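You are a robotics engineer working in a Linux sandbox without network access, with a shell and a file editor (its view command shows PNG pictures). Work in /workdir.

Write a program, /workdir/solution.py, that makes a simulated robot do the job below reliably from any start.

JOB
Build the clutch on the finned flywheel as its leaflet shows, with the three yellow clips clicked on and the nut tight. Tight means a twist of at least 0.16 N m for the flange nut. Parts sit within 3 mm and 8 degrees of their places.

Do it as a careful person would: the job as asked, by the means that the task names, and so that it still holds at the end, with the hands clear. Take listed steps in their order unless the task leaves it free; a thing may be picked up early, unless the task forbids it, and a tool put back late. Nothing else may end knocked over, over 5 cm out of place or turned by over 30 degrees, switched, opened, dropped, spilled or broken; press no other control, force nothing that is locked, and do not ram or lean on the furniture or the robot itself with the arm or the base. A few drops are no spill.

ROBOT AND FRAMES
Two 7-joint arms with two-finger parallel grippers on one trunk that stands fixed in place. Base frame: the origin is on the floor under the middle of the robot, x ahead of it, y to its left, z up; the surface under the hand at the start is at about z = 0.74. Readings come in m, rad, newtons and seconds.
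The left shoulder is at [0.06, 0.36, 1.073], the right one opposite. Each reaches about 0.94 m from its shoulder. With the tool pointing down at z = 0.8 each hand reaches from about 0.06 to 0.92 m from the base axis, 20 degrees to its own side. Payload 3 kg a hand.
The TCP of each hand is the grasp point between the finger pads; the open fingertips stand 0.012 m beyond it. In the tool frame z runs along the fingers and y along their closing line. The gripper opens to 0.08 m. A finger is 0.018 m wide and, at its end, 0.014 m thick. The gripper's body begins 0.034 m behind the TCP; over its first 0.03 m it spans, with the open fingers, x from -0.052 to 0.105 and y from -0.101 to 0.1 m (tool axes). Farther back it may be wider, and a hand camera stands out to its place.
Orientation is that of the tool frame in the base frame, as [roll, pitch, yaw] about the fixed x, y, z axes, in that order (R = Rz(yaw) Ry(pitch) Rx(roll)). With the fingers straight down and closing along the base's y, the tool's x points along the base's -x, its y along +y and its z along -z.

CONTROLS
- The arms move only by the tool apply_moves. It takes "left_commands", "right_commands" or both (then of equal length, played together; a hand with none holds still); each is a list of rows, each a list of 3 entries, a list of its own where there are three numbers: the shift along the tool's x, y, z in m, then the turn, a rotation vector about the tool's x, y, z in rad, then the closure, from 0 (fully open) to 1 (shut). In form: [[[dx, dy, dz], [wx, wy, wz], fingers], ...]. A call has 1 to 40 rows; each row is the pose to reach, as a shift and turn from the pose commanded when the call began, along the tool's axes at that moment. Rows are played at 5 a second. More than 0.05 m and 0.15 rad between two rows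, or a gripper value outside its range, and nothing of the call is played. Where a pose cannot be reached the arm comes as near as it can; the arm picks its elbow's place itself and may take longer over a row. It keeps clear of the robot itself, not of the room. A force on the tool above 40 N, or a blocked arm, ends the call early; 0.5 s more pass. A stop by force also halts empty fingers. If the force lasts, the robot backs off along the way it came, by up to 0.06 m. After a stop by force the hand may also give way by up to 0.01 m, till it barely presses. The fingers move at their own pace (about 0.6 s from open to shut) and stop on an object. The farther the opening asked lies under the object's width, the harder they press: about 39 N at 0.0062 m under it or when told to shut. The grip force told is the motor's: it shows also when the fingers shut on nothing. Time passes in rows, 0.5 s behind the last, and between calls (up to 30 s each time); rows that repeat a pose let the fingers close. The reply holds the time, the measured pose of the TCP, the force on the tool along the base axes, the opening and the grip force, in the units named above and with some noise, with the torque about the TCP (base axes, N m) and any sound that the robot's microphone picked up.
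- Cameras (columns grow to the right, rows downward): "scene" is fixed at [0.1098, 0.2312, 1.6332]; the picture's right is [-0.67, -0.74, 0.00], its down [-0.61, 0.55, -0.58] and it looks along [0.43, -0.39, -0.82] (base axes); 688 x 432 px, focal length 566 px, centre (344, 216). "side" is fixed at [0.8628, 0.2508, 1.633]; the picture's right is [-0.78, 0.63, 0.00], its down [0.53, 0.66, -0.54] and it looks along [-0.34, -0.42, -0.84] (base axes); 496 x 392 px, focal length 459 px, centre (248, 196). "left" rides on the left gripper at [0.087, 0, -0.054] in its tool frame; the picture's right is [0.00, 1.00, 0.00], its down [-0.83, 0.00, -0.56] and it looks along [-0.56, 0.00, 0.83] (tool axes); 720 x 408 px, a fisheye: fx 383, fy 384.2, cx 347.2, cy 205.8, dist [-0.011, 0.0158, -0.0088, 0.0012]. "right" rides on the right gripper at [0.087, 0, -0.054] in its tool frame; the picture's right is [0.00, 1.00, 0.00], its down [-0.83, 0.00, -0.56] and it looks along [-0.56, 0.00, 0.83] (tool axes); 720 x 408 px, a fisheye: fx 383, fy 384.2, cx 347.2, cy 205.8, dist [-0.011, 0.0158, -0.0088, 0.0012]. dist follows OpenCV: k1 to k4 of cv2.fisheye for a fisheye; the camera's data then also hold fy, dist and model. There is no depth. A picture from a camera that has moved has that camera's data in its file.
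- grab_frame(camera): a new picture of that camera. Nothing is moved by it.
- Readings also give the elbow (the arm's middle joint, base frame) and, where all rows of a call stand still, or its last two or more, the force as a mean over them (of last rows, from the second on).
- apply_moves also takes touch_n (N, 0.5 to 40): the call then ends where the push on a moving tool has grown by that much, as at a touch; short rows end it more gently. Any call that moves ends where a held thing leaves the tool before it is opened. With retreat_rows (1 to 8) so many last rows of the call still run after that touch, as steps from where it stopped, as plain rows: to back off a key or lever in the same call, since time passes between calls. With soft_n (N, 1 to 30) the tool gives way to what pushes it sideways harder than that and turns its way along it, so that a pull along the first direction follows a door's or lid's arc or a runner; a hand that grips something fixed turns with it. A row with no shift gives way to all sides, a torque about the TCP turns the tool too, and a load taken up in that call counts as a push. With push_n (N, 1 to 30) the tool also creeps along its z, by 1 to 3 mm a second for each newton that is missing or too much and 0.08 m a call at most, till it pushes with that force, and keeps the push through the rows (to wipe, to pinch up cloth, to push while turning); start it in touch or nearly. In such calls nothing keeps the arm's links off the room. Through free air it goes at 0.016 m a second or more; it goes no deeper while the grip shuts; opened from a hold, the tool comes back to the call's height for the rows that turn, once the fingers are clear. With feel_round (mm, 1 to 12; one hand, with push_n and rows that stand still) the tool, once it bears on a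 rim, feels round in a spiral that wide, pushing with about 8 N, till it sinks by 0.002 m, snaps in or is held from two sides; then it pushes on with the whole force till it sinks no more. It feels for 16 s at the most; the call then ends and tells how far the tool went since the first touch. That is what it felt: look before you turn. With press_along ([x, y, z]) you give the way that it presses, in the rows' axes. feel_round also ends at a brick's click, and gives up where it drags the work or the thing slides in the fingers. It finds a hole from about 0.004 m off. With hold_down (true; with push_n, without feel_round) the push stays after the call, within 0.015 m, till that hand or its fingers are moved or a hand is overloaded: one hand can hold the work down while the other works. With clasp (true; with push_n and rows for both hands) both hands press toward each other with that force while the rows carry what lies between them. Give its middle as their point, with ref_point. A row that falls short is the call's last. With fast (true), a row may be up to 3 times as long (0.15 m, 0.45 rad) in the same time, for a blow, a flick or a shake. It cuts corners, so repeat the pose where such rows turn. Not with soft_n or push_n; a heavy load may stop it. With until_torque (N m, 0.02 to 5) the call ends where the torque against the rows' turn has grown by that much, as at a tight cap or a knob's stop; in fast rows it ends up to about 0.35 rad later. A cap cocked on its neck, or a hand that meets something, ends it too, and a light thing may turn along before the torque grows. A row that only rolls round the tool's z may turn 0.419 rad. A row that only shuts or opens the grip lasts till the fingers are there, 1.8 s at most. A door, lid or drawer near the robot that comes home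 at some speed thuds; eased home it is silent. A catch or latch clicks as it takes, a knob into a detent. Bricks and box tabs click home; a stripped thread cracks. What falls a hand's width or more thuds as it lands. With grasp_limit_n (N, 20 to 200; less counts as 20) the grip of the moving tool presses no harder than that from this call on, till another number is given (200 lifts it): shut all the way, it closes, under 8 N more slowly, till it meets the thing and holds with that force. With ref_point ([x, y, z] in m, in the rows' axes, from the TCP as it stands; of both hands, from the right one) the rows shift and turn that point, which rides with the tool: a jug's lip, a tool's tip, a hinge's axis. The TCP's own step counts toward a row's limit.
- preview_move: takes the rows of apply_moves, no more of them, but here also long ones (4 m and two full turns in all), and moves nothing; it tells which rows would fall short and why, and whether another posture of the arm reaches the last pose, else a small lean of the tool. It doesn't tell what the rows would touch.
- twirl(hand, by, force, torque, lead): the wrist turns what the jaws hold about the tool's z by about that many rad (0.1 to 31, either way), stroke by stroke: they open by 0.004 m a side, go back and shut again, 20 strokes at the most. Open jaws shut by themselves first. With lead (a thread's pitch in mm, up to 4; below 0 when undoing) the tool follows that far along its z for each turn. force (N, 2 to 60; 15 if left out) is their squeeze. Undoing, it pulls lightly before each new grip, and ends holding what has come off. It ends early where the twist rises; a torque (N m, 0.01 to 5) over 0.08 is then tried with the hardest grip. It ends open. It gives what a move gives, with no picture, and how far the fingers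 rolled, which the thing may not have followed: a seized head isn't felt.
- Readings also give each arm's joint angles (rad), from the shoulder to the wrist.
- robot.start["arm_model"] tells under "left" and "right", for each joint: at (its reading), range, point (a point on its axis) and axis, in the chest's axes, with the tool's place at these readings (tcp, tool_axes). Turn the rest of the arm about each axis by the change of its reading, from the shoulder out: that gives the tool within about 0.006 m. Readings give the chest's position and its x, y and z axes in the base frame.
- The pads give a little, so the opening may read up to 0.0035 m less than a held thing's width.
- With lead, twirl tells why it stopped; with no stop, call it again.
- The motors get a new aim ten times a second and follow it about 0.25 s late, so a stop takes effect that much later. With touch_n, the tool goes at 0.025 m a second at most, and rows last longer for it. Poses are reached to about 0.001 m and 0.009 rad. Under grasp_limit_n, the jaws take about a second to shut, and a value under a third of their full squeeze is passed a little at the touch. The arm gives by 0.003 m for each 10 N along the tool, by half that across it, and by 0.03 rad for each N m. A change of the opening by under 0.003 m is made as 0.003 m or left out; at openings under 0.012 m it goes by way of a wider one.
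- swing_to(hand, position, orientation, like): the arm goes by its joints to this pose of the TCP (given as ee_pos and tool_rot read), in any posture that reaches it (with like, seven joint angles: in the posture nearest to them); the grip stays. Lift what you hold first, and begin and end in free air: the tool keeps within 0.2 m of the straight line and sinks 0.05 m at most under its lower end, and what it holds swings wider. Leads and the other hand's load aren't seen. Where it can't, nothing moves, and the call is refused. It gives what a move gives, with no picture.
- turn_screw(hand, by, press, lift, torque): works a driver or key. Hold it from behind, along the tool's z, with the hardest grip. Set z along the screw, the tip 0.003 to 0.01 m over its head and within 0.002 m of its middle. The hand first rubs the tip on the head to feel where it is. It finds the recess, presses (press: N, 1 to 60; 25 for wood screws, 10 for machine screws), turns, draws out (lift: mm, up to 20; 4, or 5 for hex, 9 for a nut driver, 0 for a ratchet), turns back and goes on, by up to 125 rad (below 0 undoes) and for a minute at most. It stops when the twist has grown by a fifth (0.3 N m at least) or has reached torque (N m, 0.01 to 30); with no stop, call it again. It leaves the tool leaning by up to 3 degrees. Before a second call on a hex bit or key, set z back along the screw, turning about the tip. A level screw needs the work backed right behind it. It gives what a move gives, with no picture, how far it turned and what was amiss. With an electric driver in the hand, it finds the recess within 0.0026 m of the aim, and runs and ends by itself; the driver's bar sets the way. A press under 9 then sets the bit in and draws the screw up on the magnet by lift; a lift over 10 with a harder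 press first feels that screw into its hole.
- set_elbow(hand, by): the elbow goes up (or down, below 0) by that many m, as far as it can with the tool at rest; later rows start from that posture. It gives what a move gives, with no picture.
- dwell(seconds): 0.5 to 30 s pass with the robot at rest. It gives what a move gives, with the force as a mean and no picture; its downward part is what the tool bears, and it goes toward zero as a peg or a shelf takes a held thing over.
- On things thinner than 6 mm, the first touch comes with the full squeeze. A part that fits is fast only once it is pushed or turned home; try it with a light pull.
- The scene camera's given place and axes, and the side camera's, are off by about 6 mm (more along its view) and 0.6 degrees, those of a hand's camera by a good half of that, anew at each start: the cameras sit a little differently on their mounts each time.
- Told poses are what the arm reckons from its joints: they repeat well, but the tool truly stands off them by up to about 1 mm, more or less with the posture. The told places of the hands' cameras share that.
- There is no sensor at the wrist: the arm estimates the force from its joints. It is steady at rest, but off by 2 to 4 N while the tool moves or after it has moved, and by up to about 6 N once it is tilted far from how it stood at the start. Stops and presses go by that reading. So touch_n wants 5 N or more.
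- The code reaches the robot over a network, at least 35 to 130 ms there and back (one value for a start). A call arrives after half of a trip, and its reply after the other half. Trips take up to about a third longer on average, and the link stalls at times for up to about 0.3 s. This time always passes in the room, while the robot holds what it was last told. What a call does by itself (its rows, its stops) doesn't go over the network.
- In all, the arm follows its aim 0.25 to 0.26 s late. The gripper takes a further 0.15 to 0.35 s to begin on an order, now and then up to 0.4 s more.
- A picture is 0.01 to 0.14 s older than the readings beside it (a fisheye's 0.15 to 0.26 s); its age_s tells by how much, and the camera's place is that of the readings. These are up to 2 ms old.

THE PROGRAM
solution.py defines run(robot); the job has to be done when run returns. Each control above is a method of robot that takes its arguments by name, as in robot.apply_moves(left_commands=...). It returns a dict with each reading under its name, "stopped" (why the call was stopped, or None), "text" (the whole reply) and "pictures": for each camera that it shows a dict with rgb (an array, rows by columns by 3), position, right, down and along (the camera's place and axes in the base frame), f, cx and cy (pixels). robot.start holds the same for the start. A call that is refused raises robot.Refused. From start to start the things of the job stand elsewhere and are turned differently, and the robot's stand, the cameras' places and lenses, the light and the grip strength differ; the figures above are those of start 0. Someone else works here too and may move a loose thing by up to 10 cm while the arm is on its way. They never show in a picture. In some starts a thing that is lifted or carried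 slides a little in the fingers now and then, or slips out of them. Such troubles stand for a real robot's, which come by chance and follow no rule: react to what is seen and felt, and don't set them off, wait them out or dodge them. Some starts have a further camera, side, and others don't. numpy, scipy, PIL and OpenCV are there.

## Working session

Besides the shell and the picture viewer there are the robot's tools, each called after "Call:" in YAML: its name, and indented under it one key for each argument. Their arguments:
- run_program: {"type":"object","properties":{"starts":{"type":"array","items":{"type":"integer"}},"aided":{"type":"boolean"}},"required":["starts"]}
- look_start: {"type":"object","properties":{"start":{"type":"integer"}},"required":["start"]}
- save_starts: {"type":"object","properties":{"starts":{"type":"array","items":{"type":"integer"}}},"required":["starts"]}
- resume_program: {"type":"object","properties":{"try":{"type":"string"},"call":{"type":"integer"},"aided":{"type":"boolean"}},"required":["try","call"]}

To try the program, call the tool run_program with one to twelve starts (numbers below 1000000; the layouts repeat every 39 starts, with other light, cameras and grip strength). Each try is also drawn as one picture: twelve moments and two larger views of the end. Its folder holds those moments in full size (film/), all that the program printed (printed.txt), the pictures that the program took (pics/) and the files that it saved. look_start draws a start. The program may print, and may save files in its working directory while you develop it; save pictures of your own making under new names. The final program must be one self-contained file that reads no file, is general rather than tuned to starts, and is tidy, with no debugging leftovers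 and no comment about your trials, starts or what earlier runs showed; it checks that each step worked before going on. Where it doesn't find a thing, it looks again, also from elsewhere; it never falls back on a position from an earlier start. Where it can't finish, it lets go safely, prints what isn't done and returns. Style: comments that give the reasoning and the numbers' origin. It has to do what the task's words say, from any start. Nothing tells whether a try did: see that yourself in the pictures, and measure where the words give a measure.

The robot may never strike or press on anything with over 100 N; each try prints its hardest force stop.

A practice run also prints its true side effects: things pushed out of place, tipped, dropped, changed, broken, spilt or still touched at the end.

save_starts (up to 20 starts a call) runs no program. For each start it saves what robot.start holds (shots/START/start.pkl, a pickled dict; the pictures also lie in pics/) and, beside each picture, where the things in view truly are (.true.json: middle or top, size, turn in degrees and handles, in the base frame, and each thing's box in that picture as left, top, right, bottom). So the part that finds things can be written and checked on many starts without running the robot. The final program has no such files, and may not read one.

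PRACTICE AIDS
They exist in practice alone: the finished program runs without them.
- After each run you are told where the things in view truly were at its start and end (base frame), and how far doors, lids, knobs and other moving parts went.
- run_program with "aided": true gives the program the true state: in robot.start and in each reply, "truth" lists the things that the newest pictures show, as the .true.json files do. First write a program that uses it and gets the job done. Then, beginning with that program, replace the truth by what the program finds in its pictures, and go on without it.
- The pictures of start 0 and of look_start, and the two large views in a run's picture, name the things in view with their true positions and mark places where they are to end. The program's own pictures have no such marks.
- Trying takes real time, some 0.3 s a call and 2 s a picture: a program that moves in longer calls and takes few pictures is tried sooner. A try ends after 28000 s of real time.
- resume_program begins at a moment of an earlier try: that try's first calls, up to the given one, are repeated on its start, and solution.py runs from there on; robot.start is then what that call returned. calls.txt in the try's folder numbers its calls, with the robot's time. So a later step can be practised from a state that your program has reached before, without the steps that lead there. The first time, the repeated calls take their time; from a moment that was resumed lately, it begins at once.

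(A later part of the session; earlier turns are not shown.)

```bash
cd /workdir && cat src/50_bench.py src/60_plan.py
```

```text
# ---------------------------------------------------------------------------
# What stands where
# ---------------------------------------------------------------------------

TABLE = 0.74            # about; measured more closely at the flywheel
CELL = 5 * MM           # of the map of heights
TALL = 0.45             # height given to a wall: above the wrist at any work pose
KIT = {DRUM: 1, BUSH: 1, SHOE: 3, NUT: 1, CLIP: 3, SHIM: 3}


class Part:
    """A shape and where it was last measured to be."""

    def __init__(self, shape, pose):
        self.shape, self.pose = shape, pose
        self.axis = UP          # where its axis pointed when a hand last let go of it

    @property
    def middle(self):
        return self.pose(self.shape.middle)

    @property
    def yaw(self):
        return self.pose.yaw if self.shape.period and not self.fallen else 0.0

    @property
    def fallen(self):
        return self.pose.tilt > UPRIGHT

    def rims(self):
        return np.vstack(corners(self.shape, self.pose))

    def hide_in(self, view):
        for points in corners(self.shape, self.pose):
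            view.cover(points)


def on_table(shape):
    """The doubt in the pose of a part whose height is known."""
    return spread(3, 0.1, 0, 0.05 * bool(shape.period))


def share_coloured(view, points, colour):
    """The share of these points that the picture shows in this colour; hidden ones count half."""
    pixels = view.project(points)
    return view.tinted(pixels, colour).sum() / ((len(points) + view.shows(pixels).sum()) / 2)


def coloured(view, shape, pose):
    """Whether the part's top shows its colour; glare or a neighbour may take half of it."""
    return share_coloured(view, pose(shape.skin), shape.colour) > 0.45


def believed(view, shape, pose, least, behind=None):
    """Whether the part is there. Glare can wash a colour out, so a very good match is believed without it."""
    return match([view], shape, pose, behind) > (least if coloured(view, shape, pose) else 0.85)


def find(views, shape, level):
    """The likeliest poses of a part in pictures from on high, best first."""
    seen = []
    for view in views:
        # From 0.3 m up, the picture is sharp enough within 0.24 m of this point.
        ahead = view.camera.pos + 0.13 * heading(bearing(view.camera.axes[:, 2]))
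        for score, pose in search(view, shape, np.append(ahead[:2], level), 0.24, max(MM, shape.radius / 30), 10):
            pose = fit([view], shape, pose, spread(2, turn=0.05), (3, 2, 2))
            # The leaflet shows the same parts, but not with wood round them. The drum may have the flywheel under it.
            around = arc(shape.radius / MM + (22 if shape is DRUM else 8), 0)[:, :3] + pose(shape.middle)
            if coloured(view, shape, pose) and share_coloured(view, around, WOOD) > 0.2:
                seen.append((score * match([view], shape, pose), pose))
    # A part scores 0.6 or more, a shim 0.5 and a laden flywheel 0.35; things that only look like them, less.
    poses, least = [], {SHIM: 0.38, DISC: 0.3}.get(shape, 0.52)
    for merit, pose in sorted(seen, key=lambda s: -s[0]):
        if merit > least and all(apart(pose(shape.middle), p(shape.middle)) > max(shape.radius, 0.014) for p in poses):
            poses.append(pose)
    return poses


def stand_clip(views, place):
    """The pose of a clip that stands here on one of its ends. Its outline is the same either way; the bore tells."""
    bore = moved(arc(4.1, CLIP_TOP), Pose(place))
    bore_up = np.mean([~np.isnan(view.misses(bore, 3)[0]) for view in views]) > 0.6
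    return Pose(place) @ CLIP_FLIPPED if bore_up else Pose(place)


def odd_spots(views, centre, half, cell, known):
    """Places where something of a part's size, but none of the known parts, hides the wood; nearest first.

    A bright part mirrors the wood in its lower faces. So several heights are tried, and one picture in four may differ.
    """
    offsets = np.arange(-half, half, cell)
    grid, odd = centre + np.stack(np.meshgrid(offsets, offsets, 0), axis=-1)[:, :, 0], False
    for height in (4, 11, 18):
        shown = wood = 0
        for view in views:
            pixels = view.project(grid + height * MM * UP)
            shown, wood = shown + view.shows(pixels), wood + view.wooden(pixels)
        odd |= (shown > 1) & (wood <= shown / 4)
    for part in known:
        odd &= np.linalg.norm((grid - part.middle)[..., :2], axis=2) > part.shape.radius * (part.shape is not RACK)
    labels, count = ndimage.label(odd)
    patches = [grid[labels == i + 1] for i in range(count)]
    # A shim on its edge hides 25 square mm, the drum 5300.
    spots = [patch.mean(axis=0) for patch in patches if 15 < len(patch) * (cell / MM) ** 2 < 8000]
    return sorted(spots, key=lambda spot: apart(spot, centre))


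def find_any_way(views, shape, spot):
    """The part as it lies at this spot, whichever way up, and how well it fits."""
    # Upright, leaning on something, on either side (a flange tips it to 1.85 rad) or on its head.
    tilts = (0, 0.5, 1.0, 1.5) if shape is SHIM else (0, 0.6, 1.57, 1.85, np.pi, -1.57)
    poses = []
    for tilt in tilts:
        for yaw in np.arange(24 if shape.period or 0 < tilt < np.pi else 1) * TURN / 24:
            # The shoe is tilted about its length; for the other parts one axis is as good as another.
            part = Part(shape, Pose(axes=spin(yaw * UP) @ spin(tilt * heading(SHOE_TURN + np.pi / 2))))
            low, high = part.rims().min(axis=0), part.rims().max(axis=0)
            start = Pose(spot - (low + high * (1, 1, 0)) / (2, 2, 1), part.pose.axes)
            poses.append(fit(views, shape, start, spread(4, 1.5, 0.12, 0.15), (14, 9, 5, 3, 2)))
    pose = max(poses, key=lambda p: evidence(views, shape, p))
    inside = np.vstack([0.75 * rims + 0.25 * rims.mean(axis=0) for rims in corners(shape, pose)])
    # Wood in deep shade comes close to bronze.
    merit = match(views, shape, pose) * any(share_coloured(view, inside, shape.colour) > 0.4
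                                            > share_coloured(view, inside, SHADED_WOOD) for view in views)
    foot = np.append(pose(shape.middle + shape.height / 2 * UP)[:2], spot[2])
    if shape is CLIP and abs(pose.axes[2, 2]) > 0.95:
        pose = stand_clip(views, foot)
    elif pose.tilt < UPRIGHT and abs(pose.pos[2] - spot[2]) < 2 * MM:
        pose = Pose.flat(foot, pose.yaw * bool(shape.period)) @ Pose(-shape.middle)
    return Part(shape, pose), merit


def find_rack(views, near):
    """Wood on wood shows faintly, and one side of a rib passes for the other; so all places along it are tried."""
    starts = [fit(views, RACK, pose, on_table(RACK))
              for view in views for _, pose in search(view, RACK, near, 0.075, 0.7 * MM, 2)]
    poses = sorted((start @ Pose((x * MM, 0, 0)) for start in starts for x in range(-58, 59, 2)),
                   key=lambda p: -match(views, RACK, p))[:8]
    pose = likeliest(views, RACK, [fit(views, RACK, p, on_table(RACK)) for p in poses])
    if pose is None or match(views, RACK, pose) < 0.35:
        raise Trouble("the shims' rack is not to be seen")
    return Part(RACK, pose)


class Bench:
    """The table with the kit on it, and whatever else stands in the hands' way."""

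    def __init__(self):
        self.level = TABLE
        self.flywheel, self.rack, self.loose = None, None, []
        self.seated = []                    # (shape, pose on the flywheel)
        self.pending = None                 # the same for a part that is not yet known to be home
        self.spots = []                     # places where something unknown has come to lie
        self.first_spots = []               # those where something lay when the kit was still complete
        self.ghosts = []                    # (shape, place) where a closer look showed no such part
        self.top = None                     # the table top, less what stands on it and is not of the kit
        self.mishaps = []                   # (hand, position, yaw) of grips that failed
        self.fixtures = np.zeros((0, 3))    # points on the walls, the leaflet and other people's things
        self.bare = np.zeros((0, 3))        # points well inside the table top

    def parts(self):
        return [part for part in [self.flywheel, self.rack] + self.loose if part]

    def obstacles(self, *but):
        return np.vstack([self.fixtures] + [part.rims() for part in self.parts() if part not in but])

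    def count_seated(self, shape):
        return sum(s is shape for s, _ in self.seated)

    def missing(self, shape):
        return self.count_seated(shape) + sum(part.shape is shape for part in self.loose) < KIT[shape]

    def on_top(self, point):
        """Whether a point lies on the table top, as that was mapped with the kit complete."""
        return self.top is None or self.top.query(point[:2])[0] < 6 * MM

    def note(self, seated=None, pending=None):
        """Keep the flywheel's shape up to date with what is on it."""
        self.seated += [seated] * bool(seated)
        self.pending = pending
        self.flywheel.shape = assembly(self.seated, pending)

    def add(self, part):
        """Take in a part that was so far mapped as something unknown."""
        self.loose.append(part)
        # The map blurs a part by some 20 mm. What is far higher than any part stays, as it must be a wall.
        close = spatial.KDTree(part.rims()[:, :2]).query(self.fixtures[:, :2])[0] < 0.025
        self.fixtures = self.fixtures[~close | (self.fixtures[:, 2] > self.level + 0.07)]

    def racked(self, part):
        """Whether it is a shim that lies within the rack's outline."""
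        if part.shape is not SHIM or not self.rack:
            return False
        return (abs(self.rack.pose.inverse()(part.middle)[:2]) < (0.062, 0.014)).all()

    def off_rib(self, point):
        """How far along the rack a point lies from the middle of the nearest rib, in mm."""
        return min((self.rack.pose.inverse()(point)[0] / MM - rib for rib in RIBS), key=abs)

    def find_rest(self, views, shim):
        """How a shim lies: flat on the table, the rack or a rib, or leaning on a rib at 35 degrees."""
        poses = []
        for height, tilt in ((0, 0), (RACK_TOP, 0), (RIB_TOP, 0), (10.5, 0.6), (10.5, -0.6)):
            centre = np.append(shim.middle[:2], self.level + height * MM)
            for _, pose in search(views[0], SHIM, centre, 0.015, 0.4 * MM, 2):
                pose = Pose(pose.pos, spin(tilt * self.rack.pose.axes[:, 1]))
                poses.append(fit(views, SHIM, pose, spread(3, 0.5, 0.1 * bool(tilt))))
                poses[-1].pos[2] = centre[2]
        return max(poses, key=lambda p: match(views, SHIM, fit(views, SHIM, p, spread(1, 1))), default=shim.pose)

    def find_flywheel(self, views):
        """Its rim gives its place, and its pins or the parts on them its turn."""
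        places = [pose.pos for pose in find(views, DISC, self.level) if self.on_top(pose.pos)][:2]
        if self.count_seated(BUSH):
            # The drum hides much of the flywheel, and is then the better mark.
            places += [pose.pos - DRUM_SEAT * MM * UP for pose in find(views, DRUM, self.level + DRUM_SEAT * MM)[:1]]
        if not places:
            raise Trouble("the flywheel is not to be seen")

        def nearest(place):
            return sorted(views, key=lambda view: apart(view.tool.pos, place))[:3]

        place = max(places, key=lambda p: sum(match([view], DISC, fit([view], DISC, Pose(p), spread(1)))
                                              for view in nearest(p)))
        whole = assembly(self.seated, self.pending)
        return Part(whole, turn_to_match(nearest(place), whole, Pose(place)))

    def take_in(self, views):
        """Find all parts anew. Each is then left out of the pictures, lest a hole in it pass for a small part."""
        self.flywheel, self.loose = self.find_flywheel(views), []
        for view in views:
            self.flywheel.hide_in(view)
        for shape in filter(self.missing, KIT):
            # A shim lies up to 15 mm above the table; it is sought at a height in between.
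            for pose in find(views, shape, self.level + 11 * MM * (shape is SHIM)):
                part = Part(shape, pose)
                ghost = any(s is shape and apart(place, part.middle) < 0.008 for s, place in self.ghosts)
                if self.missing(shape) and self.on_top(part.middle) and not ghost:
                    self.loose.append(part)
                    for view in views:
                        part.hide_in(view)
        # This square holds all that a survey pictures.
        spots = odd_spots(views, np.array([0.65, -0.12, self.level]), 0.55, 2.5 * MM, self.parts())
        self.spots = [spot for spot in spots
                      if self.on_top(spot) and all(apart(spot, first) > 0.012 for first in self.first_spots)]
        self.map_out(views)

    def map_out(self, views):
        """Map the heights: a point in the air is free if some picture shows the table behind it."""
        grid = np.stack(np.meshgrid(np.arange(0.25, 1.15, CELL), np.arange(-0.8, 0.65, CELL), self.level,
                                    indexing="ij"), axis=-1)[:, :, 0]
        height = np.full(grid.shape[:2], TALL)
        for view in views:
            wood = abs(view.colour() - WOOD[0]) < WOOD[1]
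            wood = cv2.erode(wood.astype(np.uint8) & view.clear, np.ones((3, 3), np.uint8))
            for rise in np.arange(0, 0.13, 0.01):
                free = view.sample(wood, view.project(grid + rise * UP), cv2.INTER_NEAREST) > 0
                height[free] = np.minimum(height[free], rise)
        for part in self.parts():       # these are known more closely by their shapes
            height[np.linalg.norm((grid - part.middle)[..., :2], axis=2) < part.shape.radius + 0.02] = 0
        height[(height < 0.015) & (ndimage.grey_opening(height, 3) == 0)] = 0       # specks in the grain
        # The table top is the largest level patch. Where it ends to either side, a wall is assumed.
        patches = ndimage.label(ndimage.binary_opening(height == 0, np.ones((5, 5))))[0]
        top = patches == np.bincount(patches[patches > 0]).argmax()
        height[:, ~top.any(axis=0)] = TALL
        for j in np.flatnonzero(top.any(axis=0)):
            first, last = np.flatnonzero(top[:, j])[[0, -1]]
            # On the robot's side the table just ends. On the far side the leaflet leans back at 61 degrees.
            height[:first, j] = 0
            height[last:, j] = np.minimum(1.8 * (grid[last:, j, 0] - grid[last, j, 0]), TALL)
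        # Only the tops and the steep faces are kept, as points 15 mm apart. Places to put things keep 50 mm from them.
        foot = ndimage.minimum_filter(height, 3)
        self.fixtures = np.vstack([(grid + (height - drop)[..., None] * UP)[(height - drop > foot) & (height > 0)]
                                   for drop in np.arange(0, TALL, 0.015)])
        self.bare = grid[::2, ::2][ndimage.binary_erosion(top, iterations=10)[::2, ::2]]
< truncated lines 278-308 >
...in mm.

    point    where the middle between the fingertips goes
    turns    the tool's yaws that it allows
    opening  of the jaws on their way down
    width    of the part between them
    feel     the fingertips first touch what the part lies on
    final    the part can go onto the flywheel when held so
    cost     what counts against it, on the scale of effort
    rights   the change of the tool's lean that would bring a fallen part upright
    """

    def __init__(self, point, turns, opening, width, feel=False, final=True, cost=0, rights=0.0):
        self.point, self.opening, self.width = np.array(point) * MM, opening * MM, width * MM
        self.turns, self.feel, self.final, self.cost, self.rights = turns, feel, final, cost, rights


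def fallen_holds(bench, part):
    """The jaws close along a level line across the part, so that a change of lean rolls it toward upright."""
    shape, axis = part.shape, part.pose.axes[:, 2]
    # Where each part is taken, and its width there.
    centre, width = {SHIM: ((0, 0, 0.8), 16.8), SHOE: (SHOE_GRIP, 51.5), CLIP: ((0, 0, 4.3), 13.7),
                     BUSH: ((0, 0, 10), 27.7), DRUM: ((0, 0, 33), 34), NUT: ((0, 0, 4), 26.9)}[shape]

    def point(centre):
        """The fingertips go 7 mm below it, so that it lies well between the pads, but stay off the table."""
        there = part.pose(np.array(centre) * MM)
        return (np.append(there[:2], max(there[2] - 7 * MM, bench.level + 1.5 * MM)) - part.pose.pos) / MM

    if shape is SHOE:
        yaws = bearing(part.pose.axes @ heading(SHOE_TURN + np.pi / 2)) + np.array([0.5, -0.5]) * np.pi
    else:
        yaws = ALL_ROUND if part.pose.tilt > 2.9 else bearing(axis) + np.array([0, np.pi])
    # A part on its head is always rolled away from the camera. The last quarter of the way it falls by itself.
    ways = [Hold(point(centre), [yaw], width + 10, width, final=False,
                 rights=0.72 * (wrap(np.arctan2(axis @ heading(yaw), axis[2]) + 0.25) - 0.25)) for yaw in yaws]
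    if abs(axis[2]) < 0.4:
        # Failing that, it is held by its faces and moved to where there is more room.
        length = shape.height / MM
        ways.append(Hold(point(shape.middle / MM + length / 2 * UP), bearing(axis) + np.array([0.5, -0.5]) * np.pi,
                         length + 14, length, final=False, cost=60))
    return ways


def rack_holds(bench, shim):
    """A shim that leans on a rib cannot go straight onto its pin; it is first laid flat on the table."""
    ends, off, flat = bench.rack.yaw + np.array([0, np.pi]), bench.off_rib(shim.middle), shim.pose.tilt < 0.1
    if flat and abs(off) < 7:
        # It overhangs its rib, so the fingertips can go below it if they close along the rack.
        return [Hold((0, 0, -2), ends + np.pi / 2, 24, 16.8), Hold((0, 0, 0), ends, 22, 16.8, feel=True, cost=2)]
    # Between the ribs the jaws close across the rack, 1.5 mm clear of the nearest rib.
    shift = np.sign(off) * max(15.5 - abs(off), 0) * heading(bench.rack.yaw)
    return [Hold(shift - 2 * (not flat) * UP, ends, 22, 16.8, feel=flat, final=flat)]


def holds(bench, part):
    """The heights keep the gripper's body, 46 mm above the fingertips, off the stud once a part is seated."""
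    if part is bench.flywheel:
        # It is held by its shaft, or by the stud once the bush covers that.
        if bench.count_seated(BUSH):
            return [Hold((0, 0, 63), ALL_ROUND, 24, 8)]
        return [Hold((0, 0, 44), ALL_ROUND, 26, 11.8)]
    if bench.racked(part):
        return rack_holds(bench, part)
    if part.fallen:
        return fallen_holds(bench, part)
    return {
        SHIM: [Hold((0, 0, 0), ALL_ROUND, 24, 16.8, feel=True)],
        # Just to fetch it, a shoe may also be held across its curve, best in the middle.
        SHOE: [Hold(SHOE_GRIP, SHOE_TURN + np.array([0, np.pi]), 60, 51.5)]
        + [Hold(26.4 * heading(a) + 4 * UP, a + np.array([1, -1]) * np.pi / 2, 34, 21.8, final=False,
                cost=3 * abs(a - 0.8)) for a in (0.4, 0.6, 0.8, 1.0, 1.2)],
        CLIP: [Hold((0, 0, 2.5), ALL_ROUND, 24, 13.7)],
        BUSH: [Hold((0, 0, 18), ALL_ROUND, 36, 21.5)],
        # The drum would swivel between the pads when pushed; fingertips on its web keep it level.
        DRUM: [Hold((0, 0, DRUM_WEB), ALL_ROUND, 44, 34, feel=True)],
        NUT: [Hold((0, 0, 5), np.pi / 2 + np.arange(6) * TURN / 6, 34, 19),
              Hold((0, 0, 5), ALL_ROUND, 34, 20.5, final=False, cost=1.5)],      # off its flats
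    }[part.shape]


def effort(hand, obstacles, pos, yaw, lean, opening):
    """How ill a pose suits the hand; without end if it is out of reach or leaves under 3 mm of room.

    Hardly any room counts 3, as do the steepest leans and the longest reach. The wrist's turn only breaks ties.
    """
    stretch = hand.stretch(pos, yaw, lean)
    if stretch > REACH + 0.017 * bool(lean):        # a leaning hand only fetches, for which it needs no fine feel
        return np.inf
    room = hand.room(obstacles, tool_pose(pos, yaw, lean), opening)
    if room < 3 * MM:
        return np.inf
    return (3 * (1 - room / 0.03) ** 2 + 4 * abs(lean) + 15 * max(lean - 0.3, 0)
            + 3 * (max(stretch - 0.67, 0) / 0.04) ** 2 + 0.1 * abs(yaw - bearing(pos - hand.shoulder)))


class Grip:
    """A hold as one hand takes it.

    aside is how far from the middle of the pads the part is taken. With a sweep of 1 or -1 the jaws go
    down wide open, with one finger beside the part; as they close, that finger pushes it to their middle.
    """

    def __init__(self, hand, hold, turn, lean, aside=0.0, sweep=0):
        self.hand, self.hold, self.turn, self.lean, self.aside, self.sweep = hand, hold, turn, lean, aside, sweep
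        self.opening = WIDE if sweep else hold.opening
        self.last_lean = np.clip(lean + hold.rights, LEANS[0], LEANS[-1])      # the lean at which it is put down

    def stance(self, part):
        """Position, yaw and lean of the tool."""
        tips = Pose.flat(part.pose.pos, part.yaw)(self.hold.point)
        yaw = self.hand.wound(part.yaw + self.turn, tips)
        # A leaning finger takes the part 4 mm from its low corner, which stays at the hold's height.
        # A part that is to be rolled is taken nearer the middle, as the other corner will be the low one.
        inset = (8 if self.hold.rights else 4) * MM
        pad = ((9 * MM - inset) * np.sign(self.lean) + self.aside, self.sweep * (WIDE - self.hold.opening) / 2, TIP)
        return tips + inset * abs(np.sin(self.lean)) * UP - tool_axes(yaw, self.lean) @ pad, yaw, self.lean


def grips(bench, part, hands, leans, without=None):
    """All grips that are possible where the part lies, as (effort, grip), best first."""
    racked = bench.racked(part)
    obstacles = bench.obstacles(part, without, bench.rack if racked else None)
    # A part that is narrower than a finger and touches something else can only be taken by the pads' edge.
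    asides = (0, 5.5 * MM, -5.5 * MM) if part.shape in (SHIM, CLIP) and not racked else (0,)

    def rate(grip):
        pos, yaw, lean = grip.stance(part)
        # A grip like one that has failed is tried again only if the others are much worse.
        failed = sum(hand is grip.hand and apart(pos, p) < 0.02 and abs(yaw - y) < 0.6 for hand, p, y in bench.mishaps)
        cost = grip.hold.cost + 2 * failed + 2.5 * bool(grip.aside)
        if grip.hold.rights:        # above all it should roll the part as far as is wanted
            cost += 25 * abs(lean + grip.hold.rights - grip.last_lean) + 5 * abs(grip.last_lean)
        return cost + effort(grip.hand, obstacles, pos, yaw, lean, grip.opening), grip

    def possible(sweeps):
        tries = [Grip(hand, hold, turn, lean, aside, sweep) for hand in hands for hold in holds(bench, part)
                 for turn in hold.turns for lean in leans for aside in (asides[:1] if lean else asides)
                 for sweep in sweeps]
        return sorted((pair for pair in map(rate, tries) if pair[0] < np.inf), key=lambda pair: pair[0])

    # Sweeping keeps the gripper's broad body some 25 mm farther off a wall. It is the last resort to fetch a part.
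    may_sweep = len(leans) > 1 and part.shape in (SHOE, CLIP, BUSH, NUT) and not part.fallen
    return possible((0,)) or possible((1, -1) if may_sweep else ())


def viewpoints(bench, hand, place):
    """Up to three stances from which the hand's camera sees a place, each from another side.

    Each lean has its own distance, which keeps the place near the middle of the picture.
    """
    tries = [(place + 0.11 * UP - back * heading(yaw), hand.wound(yaw, place), lean)
             for yaw in ALL_ROUND for back, lean in ((0, 0.0), (-0.03, -0.3), (0.07, 0.3))]
    rated = [(effort(hand, bench.fixtures, *stance, WIDE), stance) for stance in tries]
    stances = []
    for cost, stance in sorted(rated, key=lambda pair: pair[0]):
        if cost < np.inf and all(abs(wrap(stance[1] - other[1])) > 1.2 for other in stances):
            stances.append(stance)
    return sorted(stances[:3], key=lambda stance: stance[1])


def in_the_way(bench, part, hands):
    """The neighbour that keeps the hands from a part, if there is one."""
    if not grips(bench, part, hands, LEANS):
        for other in sorted([bench.flywheel] + bench.loose, key=lambda p: apart(p.middle, part.middle))[1:4]:
            if grips(bench, part, hands, LEANS, other):
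                return other


def seat_yaw(bench, shape, seat, grip):
    """The best yaw of the tool over a seat, as (effort, yaw)."""
    hand, target = grip.hand, bench.flywheel.pose @ seat
    ahead = bearing(target.pos - hand.shoulder)
    if shape is SHOE:
        # With the camera outside the ring of pins, the shaft hides nothing.
        tries = [(0.3 * (grip.turn == SHOE_TURN), target.yaw + grip.turn)]
    elif shape in (SHIM, CLIP):
        inward = bearing(bench.flywheel.middle - target.pos)
        tries = [(abs(off), inward + off) for off in (0, 0.3, -0.3, 0.6, -0.6)]
    elif shape is DRUM:
        tries = [(0, ahead + wrap(target.yaw + grip.turn - ahead, DRUM.period))]
    elif shape is NUT:
        tries = [(0, hand.mid_yaw(target.pos) + STROKE / 2)]        # wound back for its first stroke
    else:
        tries = [(0, ahead)]
    tries = [(cost, hand.wound(yaw, target.pos)) for cost, yaw in tries]
    return min((cost if hand.stretch(target.pos + 0.045 * UP, yaw) < np.inf else np.inf, yaw) for cost, yaw in tries)


def free_seats(bench, shape):
    taken = [seat(shape.middle) for other, seat in bench.seated if other is shape]
    return [seat for seat in SEATS[shape] if all(apart(seat(shape.middle), place) > 0.01 for place in taken)]


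def straight_on(bench, part, hand):
    """The best (grip, seat) with which this hand takes the part right onto the flywheel, or None."""
    free = free_seats(bench, part.shape)
    plans = [(cost + seat_yaw(bench, part.shape, seat, grip)[0], grip, seat)
             for cost, grip in grips(bench, part, [hand], [0.0]) if grip.hold.final for seat in free]
    best = min(plans, key=lambda plan: plan[0], default=[np.inf])
    return best[1:] if best[0] < np.inf else None


def low_way(bench, hand, pos, yaw, lean):
    """Stances that take the hand's load to above pos, 10 mm over what is in the way; None if there is no room.

    The way leads round the flywheel. A part that slips then falls a short way, and beside the work.
    """
    load, shape = hand.load, hand.load.part.shape
    track = np.linspace(hand.pos, pos, 400) * (1, 1, 0)
    if load.part is not bench.flywheel:
        off = track - bench.flywheel.middle * (1, 1, 0)
        radii = np.linalg.norm(off, axis=1)
        track += off * np.maximum(min(radii[0], radii[-1], beside_flywheel(shape)) / radii - 1, 0)[:, None]
    lengths = np.append(0, np.cumsum(np.linalg.norm(np.diff(track, axis=0), axis=1)))
    shares = hand.shares(lengths[-1], yaw, lean, 0.02)
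    points = np.array([np.interp(shares * lengths[-1], lengths, column) for column in track.T]).T
    stances = list(zip(points, hand.yaw + shares * (yaw - hand.yaw), hand.lean + shares * (lean - hand.lean)))
    obstacles = bench.obstacles(load.part)
    # The hand keeps 8 mm of room, or what it has at the ends of the way. Above 0.2 m a swing does as well.
    enough = min([8 * MM] + [hand.room(bench.fixtures, tool, hand.opening) - MM
                             for tool in (hand.pose, tool_pose(pos, yaw, lean))])
    for point, *attitude in stances:
        axes = tool_axes(*attitude)
        centre = point + axes @ load.held(shape.middle)
        below = np.linalg.norm((obstacles - centre)[:, :2], axis=1) < shape.radius + 0.015
        point[2] = obstacles[below, 2].max(initial=bench.level) + 0.01 + load.hang(attitude[1])
        while hand.room(obstacles, Pose(point, axes), hand.opening) < enough and point[2] < bench.level + 0.2:
            point[2] += 5 * MM
        if point[2] >= bench.level + 0.2 or hand.stretch(point, *attitude) > REACH + 5 * MM or enough < 2 * MM:
            return None
    # Each row also clears what its neighbours have to. There is no dip on the way, and no climb of over 15 mm a row.
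    heights = ndimage.maximum_filter1d(points[:, 2], 3)
    heights = np.minimum(np.maximum.accumulate(heights), np.maximum.accumulate(heights[::-1])[::-1])
    heights[[0, -1]] = np.maximum(heights[[0, -1]], (hand.pos[2], pos[2]))
    rows = np.arange(len(heights))
    points[:, 2] = (heights - 0.015 * abs(rows - rows[:, None])).max(axis=1)
    return stances if hand.can_follow(hand.joints, [tool_pose(*stance) for stance in stances]) else None


def beside_flywheel(shape):
    """The distance from the flywheel's middle at which a part would fall 10 mm clear of it."""
    return DISC.radius + shape.radius + 0.01


def can_work(bench, hand, place):
    """Whether the hand can stand upright over any pin, turned any way, with the flywheel at this place."""
    pos = place + 0.042 * UP        # the TCP is lowest when it seats a shoe
    return (hand.stretch(pos, hand.mid_yaw(pos)) < REACH - 0.035
            and all(hand.room(bench.fixtures, tool_pose(pos - RING * MM * heading(yaw), yaw), WIDE) > 8 * MM
                    for yaw in ALL_ROUND[::2]))


def free_places(bench, part, near):
    """Places on the bare table for this part, those with room all round and near the given point first."""
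    others = bench.obstacles(part)
    room = spatial.KDTree(others[:, :2]).query(bench.bare[:, :2])[0] - part.shape.radius
    # Room for the open fingers, or for the camera beside a fallen part that may have to be rolled once more.
    # The flywheel is held from above.
    ample = 0.025 if part is bench.flywheel else 0.13 if part.fallen else 0.045
    cost = np.linalg.norm((bench.bare - near)[:, :2], axis=1) + 8 * np.maximum(ample - room, 0)
    return [np.append(bench.bare[i, :2], bench.level) for i in np.argsort(cost) if room[i] > 0.012]
```

```bash
cd /workdir && ls runs/049_start126 | head -30; cat tmp/r1.py; grep -n "drum\|flywheel" runs/049_start126/log.txt | tail -n 60 | cut -c1-170
```

```text
calls.txt
film
film.png
log.txt
map.npz
pics
printed.txt
solution.py
views.jsonl

exec(open('/workdir/dev/resume.py').read())
def run(robot):
    R=_Robot(robot); job=restore(R,RUN,CALL); b=job.bench
    try:
        for h in job.hands: h.last=None
        job.last_held=job.worker.pos
        job.let_go(); job.build(); print('built')
    except Exception: log(traceback.format_exc()); builtins.print(traceback.format_exc()[-600:])
221: 180   993   locate -> True drum [723.3 -57.7  22.4] y-15.0 t0.00 m0.90 
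222: 180   993   locate -> True flywheel [722.9 -57.8   0.5] y13.4 t0.00 m0.79 
237: 191  1009     measure_flywheel -> [723.  -57.4   0.9] y13.4 t0.00 m0.76
242: 194  1012     measure_flywheel -> [722.9 -57.6   0.9] y13.3 t0.00 m0.69
253: 200  1026   tip_flywheel 
254: 200  1026    take flywheel [722.9 -57.6   0.9] y13.3 t0.00 right yaw 1.80 lean 0.00 feel 0
264: 210  1039       refit flywheel [-0.3 -0.3 -0.1] m0.76
409: 337  1192   locate -> True drum [722.5 -57.8  23.2] y-14.3 t0.00 m0.94 
410: 337  1192   locate -> True flywheel [722.3 -57.9   1.1] y14.1 t0.00 m0.79 
544: 435  1324   locate -> True drum [722.5 -57.9  23.2] y-14.2 t0.00 m0.95 
545: 435  1324   locate -> True flywheel [722.3 -57.9   1.1] y14.1 t0.00 m0.80 
568: 451  1348   measure_flywheel -> [722.4 -58.1   0.9] y14.2 t0.00 m0.77
574: 454  1351    measure_flywheel -> [722.5 -58.    1.1] y14.2 t0.00 m0.79
580: 458  1354    measure_flywheel -> [722.5 -57.9   1.1] y14.1 t0.00 m0.81
586: 462  1357    measure_flywheel -> [722.6 -57.9   1.1] y14.1 t0.00 m0.80
591: 465  1359    measure_flywheel -> [722.6 -58.1   1.1] y14.2 t0.00 m0.82
603: 473  1375     measure_flywheel -> [721.9 -58.2   1. ] y13.7 t0.00 m0.74
612: 481  1388     measure_flywheel -> [722.6 -58.6   1.2] y13.7 t0.00 m0.77
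620: 488  1400     measure_flywheel -> [721.7 -58.5   1.1] y13.0 t0.00 m0.76
628: 495  1411     measure_flywheel -> [721.9 -59.1   1.2] y12.6 t0.00 m0.75
636: 502  1422     measure_flywheel -> [723.  -58.7   1.2] y11.2 t0.00 m0.74
644: 509  1433     measure_flywheel -> [723.1 -59.1   1.2] y10.9 t0.00 m0.76
651: 514  1444     locate -> True drum [724.2 -58.5  23. ] y-17.7 t0.00 m0.77 
652: 514  1444     locate -> True flywheel [724.  -58.7   1.1] y70.7 t0.00 m0.92 
657: 519  1452     locate -> True drum [724.5 -58.3  23. ] y-17.7 t0.00 m0.82 
658: 519  1452     locate -> True flywheel [724.3 -58.5   1.1] y70.8 t0.00 m0.94 
663: 523  1459     measure_flywheel -> [724.4 -58.2   1. ] y73.8 t0.00 m0.64
670: 528  1475     locate -> True drum [726.4 -57.3  23. ] y-5.3 t0.00 m0.83 
671: 528  1475     locate -> True flywheel [726.3 -57.7   1. ] y82.9 t0.00 m0.79 
676: 533  1483     locate -> True drum [726.7 -57.2  23. ] y-5.3 t0.00 m0.81 
677: 533  1483     locate -> True flywheel [726.6 -57.7   0.9] y82.7 t0.00 m0.78 
682: 537  1490     measure_flywheel -> [725.5 -58.1   1.2] y83.4 t0.00 m0.65
689: 542  1501     locate -> True drum [726.3 -58.   23.1] y16.1 t0.00 m0.80 
690: 542  1501     locate -> True flywheel [727.1 -58.3   1. ] y125.4 t0.00 m0.57 
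695: 547  1509     locate -> True drum [726.3 -57.9  23. ] y16.0 t0.00 m0.78 
696: 547  1509     locate -> True flywheel [727.1 -58.2   0.9] y145.7 t0.00 m0.66 
701: 551  1516     measure_flywheel -> [726.5 -59.1   1.1] y146.1 t0.00 m0.59
709: 557  1523     locate -> True drum [728.4 -59.   23.1] y-23.5 t0.00 m0.71 
710: 557  1523     locate -> True flywheel [728.3 -59.2   1.1] y64.9 t0.00 m0.66 
715: 562  1530     locate -> True drum [731.4 -56.9  23.1] y-30.3 t0.00 m0.66 
716: 562  1530     locate -> True flywheel [731.3 -57.2   1.1] y58.1 t0.00 m0.69 
721: 566  1535     measure_flywheel -> [731.3 -57.2   1.2] y57.9 t0.00 m0.63
729: 572  1542     locate -> True drum [733.9 -57.2  23.1] y23.6 t0.00 m0.67 
730: 572  1542     locate -> True flywheel [733.9 -57.4   1.1] y51.9 t0.00 m0.62 
735: 577  1550     locate -> True drum [735.7 -54.7  23.2] y12.0 t0.00 m0.65 
736: 577  1550     locate -> True flywheel [735.5 -54.8   1.2] y40.4 t0.00 m0.62 
```

```bash
cd /workdir && cat src/20_shapes.py
```

```text
# ---------------------------------------------------------------------------
# The parts. Sizes are in mm, measured in calibrated pictures of the kit; a
# part's origin is in the middle of its underside.
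# ---------------------------------------------------------------------------

RING = 25.35            # radius on which the flywheel's pins stand
GUIDE = 1.257           # from a pivot pin anticlockwise to its shoe's guide pin
DISC_TOP = 20.0         # this and the following: heights above the flywheel's underside
PIVOT_TOP = 39.6
COLLAR_TOP = 30.0
SHAFT_TOP = 60.0
STUD_TOP = 72.5
DRUM_SEAT = 22.0
THIRDS = np.arange(3) * TURN / 3

# Colours on a scale where white is 0 and the table 1 (see View.colour), each with the leeway for shade and glare.
WOOD_CHROMA = 0.25 + 0.28j
WOOD = (1.05, 0.33)
SHADED_WOOD = (1.48 + 0.15j, 0.27)
GREY = (0.2, 0.45)
COPPER = (2.05 - 0.15j, 0.73)
BRONZE = (1.8 + 0.8j, 0.7)
YELLOW = (2.4 + 1.4j, 1.2)


def arc(radius, z, start=0.0, end=TURN, at=(0, 0), count=None):
    """Points on a level circle, each with the direction in which the edge runs."""
    count = count or int(np.clip(radius * abs(end - start) / 1.5, 8, 60))
    a = start + (np.arange(count) + 0.5) * (end - start) / count
    c, s, o = np.cos(a), np.sin(a), np.zeros(count)
    return np.c_[(at[0] + radius * c) * MM, (at[1] + radius * s) * MM, o + z * MM, -s, c, o]


def line(a, b, count=5):
    """The same for a straight edge. Its ends are left out, as other edges meet it there."""
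    a, b = np.array(a, float), np.array(b, float)
    along = (b - a) / np.linalg.norm(b - a)
    points = a + np.linspace(0.15, 0.85, count)[:, None] * (b - a)
    return np.c_[points * MM, np.tile(along, (count, 1))]


def polygon(corners, z, count=5):
    return np.vstack([line((*a[:2], z), (*b[:2], z), count)
                      for a, b in zip(corners, np.roll(corners, 1, axis=0))])


def facing(eye, at=(0, 0)):
    """The bearing of the eye (in m) from a point (in mm)."""
    return bearing(eye[:2] / MM - np.asarray(at)[:2])


def near(eye, radius, z, at=(0, 0), half=1.3):
    """The stretch of a circle that is turned toward the eye."""
    a = facing(eye, at)
    return arc(radius, z, a - half, a + half, at)


def far(eye, radius, z, at=(0, 0), half=1.6):
    """The stretch that is turned away. Rims are chamfered, so it is often another circle that shows there."""
    a = facing(eye, at) + np.pi
    return arc(radius, z, a - half, a + half, at)


def flanks(eye, radius, low, high, at=(0, 0), count=5):
    """The two outlines of an upright cylinder."""
    half = np.arccos(min(1.0, radius / max(apart(eye / MM, at), 1e-6)))
    feet = [np.asarray(at)[:2] + radius * heading(facing(eye, at) + s * half)[:2] for s in (1, -1)]
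    return np.vstack([line((*foot, low), (*foot, high), count) for foot in feet])


def moved(edges, pose):
    return np.c_[pose(edges[:, :3]), edges[:, 3:] @ pose.axes.T]


class Shape:
    """What a part looks like.

    face     edges of its level top face, which look the same from everywhere
    sides    function of the eye: edges that shift with the point of view
    solids   upright cylinders (x, y, radius, low, high) that make up its bulk
    skin     points on its top where its colour shows
    colour   that colour and its leeway
    period   turn after which it looks the same; 0 for a round part
    under    further edges, which show when it lies on its side or on its head
    """

    def __init__(self, name, face, sides, solids, skin, colour, period=0.0, under=()):
        self.name, self.face, self.sides, self.period = name, np.vstack(face), sides, period
        self.skin, self.colour, self.under = skin[:, :3], colour, list(under)
        self.solids = np.array(solids, float) * MM
        self.height = self.solids[:, 4].max()
        self.middle = np.append(self.solids[:, :2].mean(axis=0), 0.0)
        self.radius = max(apart(s, self.middle) + s[2] for s in self.solids)

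    def edges(self, eye, every=False):
        """The edges for an eye at this place in the part's frame; with every, those underneath too."""
        return np.vstack(self.sides(eye) + self.under * bool(every))


def hidden(points, eye, solids):
    """Which of the points lie behind one of the cylinders."""
    ray = eye - points
    x, y, radius, low, high = solids.T[:, :, None]
    rise = np.where(abs(ray[:, 2]) < 1e-6, 1e-6, ray[:, 2])
    # The stretch of each ray that lies between a cylinder's ends, and how near it comes to the axis there.
    ends = np.sort([(low - points[:, 2]) / rise, (high - 0.3 * MM - points[:, 2]) / rise], axis=0)
    first, last = np.maximum(ends[0], 0), np.minimum(ends[1], 1)
    dx, dy = x - points[:, 0], y - points[:, 1]
    s = (dx * ray[:, 0] + dy * ray[:, 1]) / (ray[:, 0] ** 2 + ray[:, 1] ** 2 + 1e-12)
    s = np.clip(s, first, last)
    miss = np.hypot(dx - s * ray[:, 0], dy - s * ray[:, 1])
    # The 0.3 mm keep a cylinder from hiding its own outline.
    return ((first < last) & (miss < radius - 0.3 * MM)).any(axis=0)


PIVOTS = [RING * heading(a)[:2] for a in THIRDS]
GUIDES = [RING * heading(a + GUIDE)[:2] for a in THIRDS]


def disc_sides(eye):
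    return [far(eye, 50.5, 19.6, half=2.0), near(eye, 50.9, 18.9, half=1.0), near(eye, 51, 4.0, half=0.8)]


def flywheel_sides(eye):
    edges = disc_sides(eye) + [near(eye, 12.8, DISC_TOP), far(eye, 12.85, 29.55),
                               flanks(eye, 5.85, 36, 59, count=9), flanks(eye, 3.95, 63, 71)]
    for pivot, guide in zip(PIVOTS, GUIDES):
        edges += [flanks(eye, 3.9, 21, 38, pivot, 8), far(eye, 2.6, PIVOT_TOP, pivot, 1.0)[::2],
                  flanks(eye, 1.85, 23, 30, guide, 3)]
    return edges


# What shows of the flywheel whatever is on it: its rim, beside a bulk as large as the drum.
DISC = Shape("flywheel", [arc(50, 19.8)], disc_sides,
             [(0, 0, 50.8, 0, 19.0), (0, 0, 41, 20, 46)], arc(46, DISC_TOP), GREY)
FLYWHEEL = Shape(
    "flywheel", [DISC.face], flywheel_sides,
    [(0, 0, 50.8, 0, 19.0), (0, 0, 12.7, 20, 30), (0, 0, 5.9, 30, SHAFT_TOP), (0, 0, 4, 60, STUD_TOP)]
    + [(*p, 3.9, 20, 38.5) for p in PIVOTS] + [(*g, 1.9, 20, 31) for g in GUIDES],
    DISC.skin, GREY, TURN / 3)

SHIM_THICK = 1.5
SHIM = Shape(
    "shim", [arc(8.4, SHIM_THICK), arc(4.4, SHIM_THICK)],
    lambda eye: [far(eye, 8.4, SHIM_THICK, half=1.9), near(eye, 4.55, SHIM_THICK, half=1.7)],
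    [(0, 0, 8.4, 0, SHIM_THICK)], arc(6.4, SHIM_THICK), COPPER)

# The shims lie on the ribs of a wooden rack, or have slid off them. Its x axis runs along it.
RIBS, RIB_TOP, RACK_TOP = (-46, 0, 46), 15.0, 6.0
RACK_FACE = [polygon([(x - 5, -13), (x + 5, -13), (x + 5, 13), (x - 5, 13)], RIB_TOP) for x in RIBS]
RACK = Shape(
    "rack", RACK_FACE,
    lambda eye: RACK_FACE + [line((-60, s * 13, RACK_TOP), (60, s * 13, RACK_TOP), 24) for s in (1, -1)]
    + [line((s * 60, -13, RACK_TOP), (s * 60, 13, RACK_TOP), 8) for s in (1, -1)],
    [(x, y, 5, RACK_TOP, RIB_TOP) for x in RIBS for y in (-9, 0, 9)]
    + [(x, 0, 13, 0, RACK_TOP) for x in range(-48, 49, 12)],
    line((-60, 0, RACK_TOP), (60, 0, RACK_TOP), 24), (1.2, 0.5), np.pi)

# A shoe's origin is the centre of its curve, which comes to lie on the shaft.
SHOE_TOP = 11.8
SHOE_TURN = 0.558       # the direction square to its length
# Its two holes, the pivot's boss, the inner curve, the outer one with its lining, the blunt end, the white arrow.
SHOE_FACE = [
    arc(4.3, SHOE_TOP, at=PIVOTS[0]), arc(2.85, SHOE_TOP, at=GUIDES[0]),
    arc(8.55, SHOE_TOP, -3.0, 0.0, PIVOTS[0]), arc(16.4, SHOE_TOP, 0.05, 1.45),
    arc(34.0, SHOE_TOP - 0.2, 0.0, 1.45), arc(36.3, SHOE_TOP - 0.3, 0.3, 1.45),
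    line((*17 * heading(1.53)[:2], SHOE_TOP), (*34 * heading(1.53)[:2], SHOE_TOP), 8),
    polygon([(25.1, 14.3), (19.0, 10.8), (15.5, 20.3)], SHOE_TOP, 4)]
SHOE = Shape(
    "shoe", SHOE_FACE, lambda eye: SHOE_FACE,
    [(*PIVOTS[0], 8.4, 0, SHOE_TOP)]
    + [(*26.4 * heading(a)[:2], 9.7, 0, SHOE_TOP) for a in (0.35, 0.65, 0.95, 1.25)],
    arc(30.5, SHOE_TOP, 0.2, 1.4), GREY, TURN, [edges * (1, 1, 0, 1, 1, 1) for edges in SHOE_FACE[:-1]])

# A clip is a cap that is open at its lower end.
CLIP_TOP = 8.7
CLIP_FLIPPED = Pose(CLIP_TOP * MM * UP, spin((np.pi, 0, 0)))
CLIP = Shape(
    "clip", [arc(6.7, CLIP_TOP)],
    lambda eye: [far(eye, 6.55, 8.5, half=1.3), near(eye, 6.85, 0), flanks(eye, 6.85, 0, 8, count=4)],
    [(0, 0, 6.85, 0, CLIP_TOP)], arc(4, CLIP_TOP), YELLOW, under=[arc(6.85, 0), arc(6.55, 8.5), arc(4.1, 0)])

# The bush stands on its wider end.
BUSH_FLANGE, BUSH_TOP = 13.8, 32.0
BUSH = Shape(
    "bush", [arc(9.8, BUSH_TOP), arc(6.45, BUSH_TOP)],
    lambda eye: [far(eye, 9.5, BUSH_TOP), near(eye, 6.45, BUSH_TOP, half=1.5),
                 flanks(eye, 10.45, 15, 30, count=7), flanks(eye, 13.85, 0, 12), near(eye, 13.85, 0)],
    [(0, 0, 13.85, 0, BUSH_FLANGE), (0, 0, 10.45, BUSH_FLANGE, BUSH_TOP)], arc(8.2, BUSH_TOP), BRONZE,
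    under=[arc(13.85, 0), arc(6.45, 0), arc(13.85, BUSH_FLANGE), arc(9.8, BUSH_TOP)])

# The drum stands on its open side; its web has six holes round the hub.
DRUM_WEB, DRUM_TOP = 23.7, 39.1
DRUM_HOLES = [arc(5.4, DRUM_WEB, at=27.8 * heading(a), count=10) for a in np.arange(6) * TURN / 6]
DRUM = Shape(
    "drum", [arc(41.2, DRUM_WEB)] + DRUM_HOLES,
    lambda eye: [far(eye, 41.2, DRUM_WEB, half=1.8), near(eye, 41.3, 0.3, half=1.0), arc(16.8, DRUM_TOP),
                 near(eye, 11.2, DRUM_TOP, half=1.5)] + DRUM_HOLES,
    [(0, 0, 41.2, 0, DRUM_WEB), (0, 0, 16.8, DRUM_WEB, DRUM_TOP)], arc(37, DRUM_WEB), GREY, TURN / 6)

# The nut's x axis is square to a pair of its flats, 19 mm apart.
NUT_TOP = 14.0
NUT_FACE = [polygon([11.0 * heading((k + 0.5) * TURN / 6) for k in range(6)], NUT_TOP), arc(4.2, NUT_TOP)]
NUT = Shape(
    "nut", NUT_FACE,
    lambda eye: NUT_FACE + [arc(13.45, 2.6)],
    [(0, 0, 13.4, 0, 2.6), (0, 0, 10.4, 2.6, NUT_TOP)], arc(7, NUT_TOP), GREY, TURN / 6,
    [arc(13.45, 0), arc(4.2, 0)])


def assembly(seated, pending=None):
    """The flywheel with these (shape, seat) pairs on it, as one shape. A pending one only hides things."""
    def sides(eye):
        return flywheel_sides(eye) + [moved(shape.edges(seat.inverse()(eye)), seat) for shape, seat in seated]

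    solids = [FLYWHEEL.solids] + [
        np.c_[seat(shape.solids[:, :3] * (1, 1, 0))[:, :2], shape.solids[:, 2], shape.solids[:, 3:] + seat.pos[2]]
        for shape, seat in seated + [pending] * bool(pending)]
    whole = Shape("flywheel", [DISC.face], sides, np.vstack(solids) / MM, DISC.skin, GREY, TURN / 3)
    whole.middle, whole.radius = DISC.middle, DISC.radius
    return whole
```

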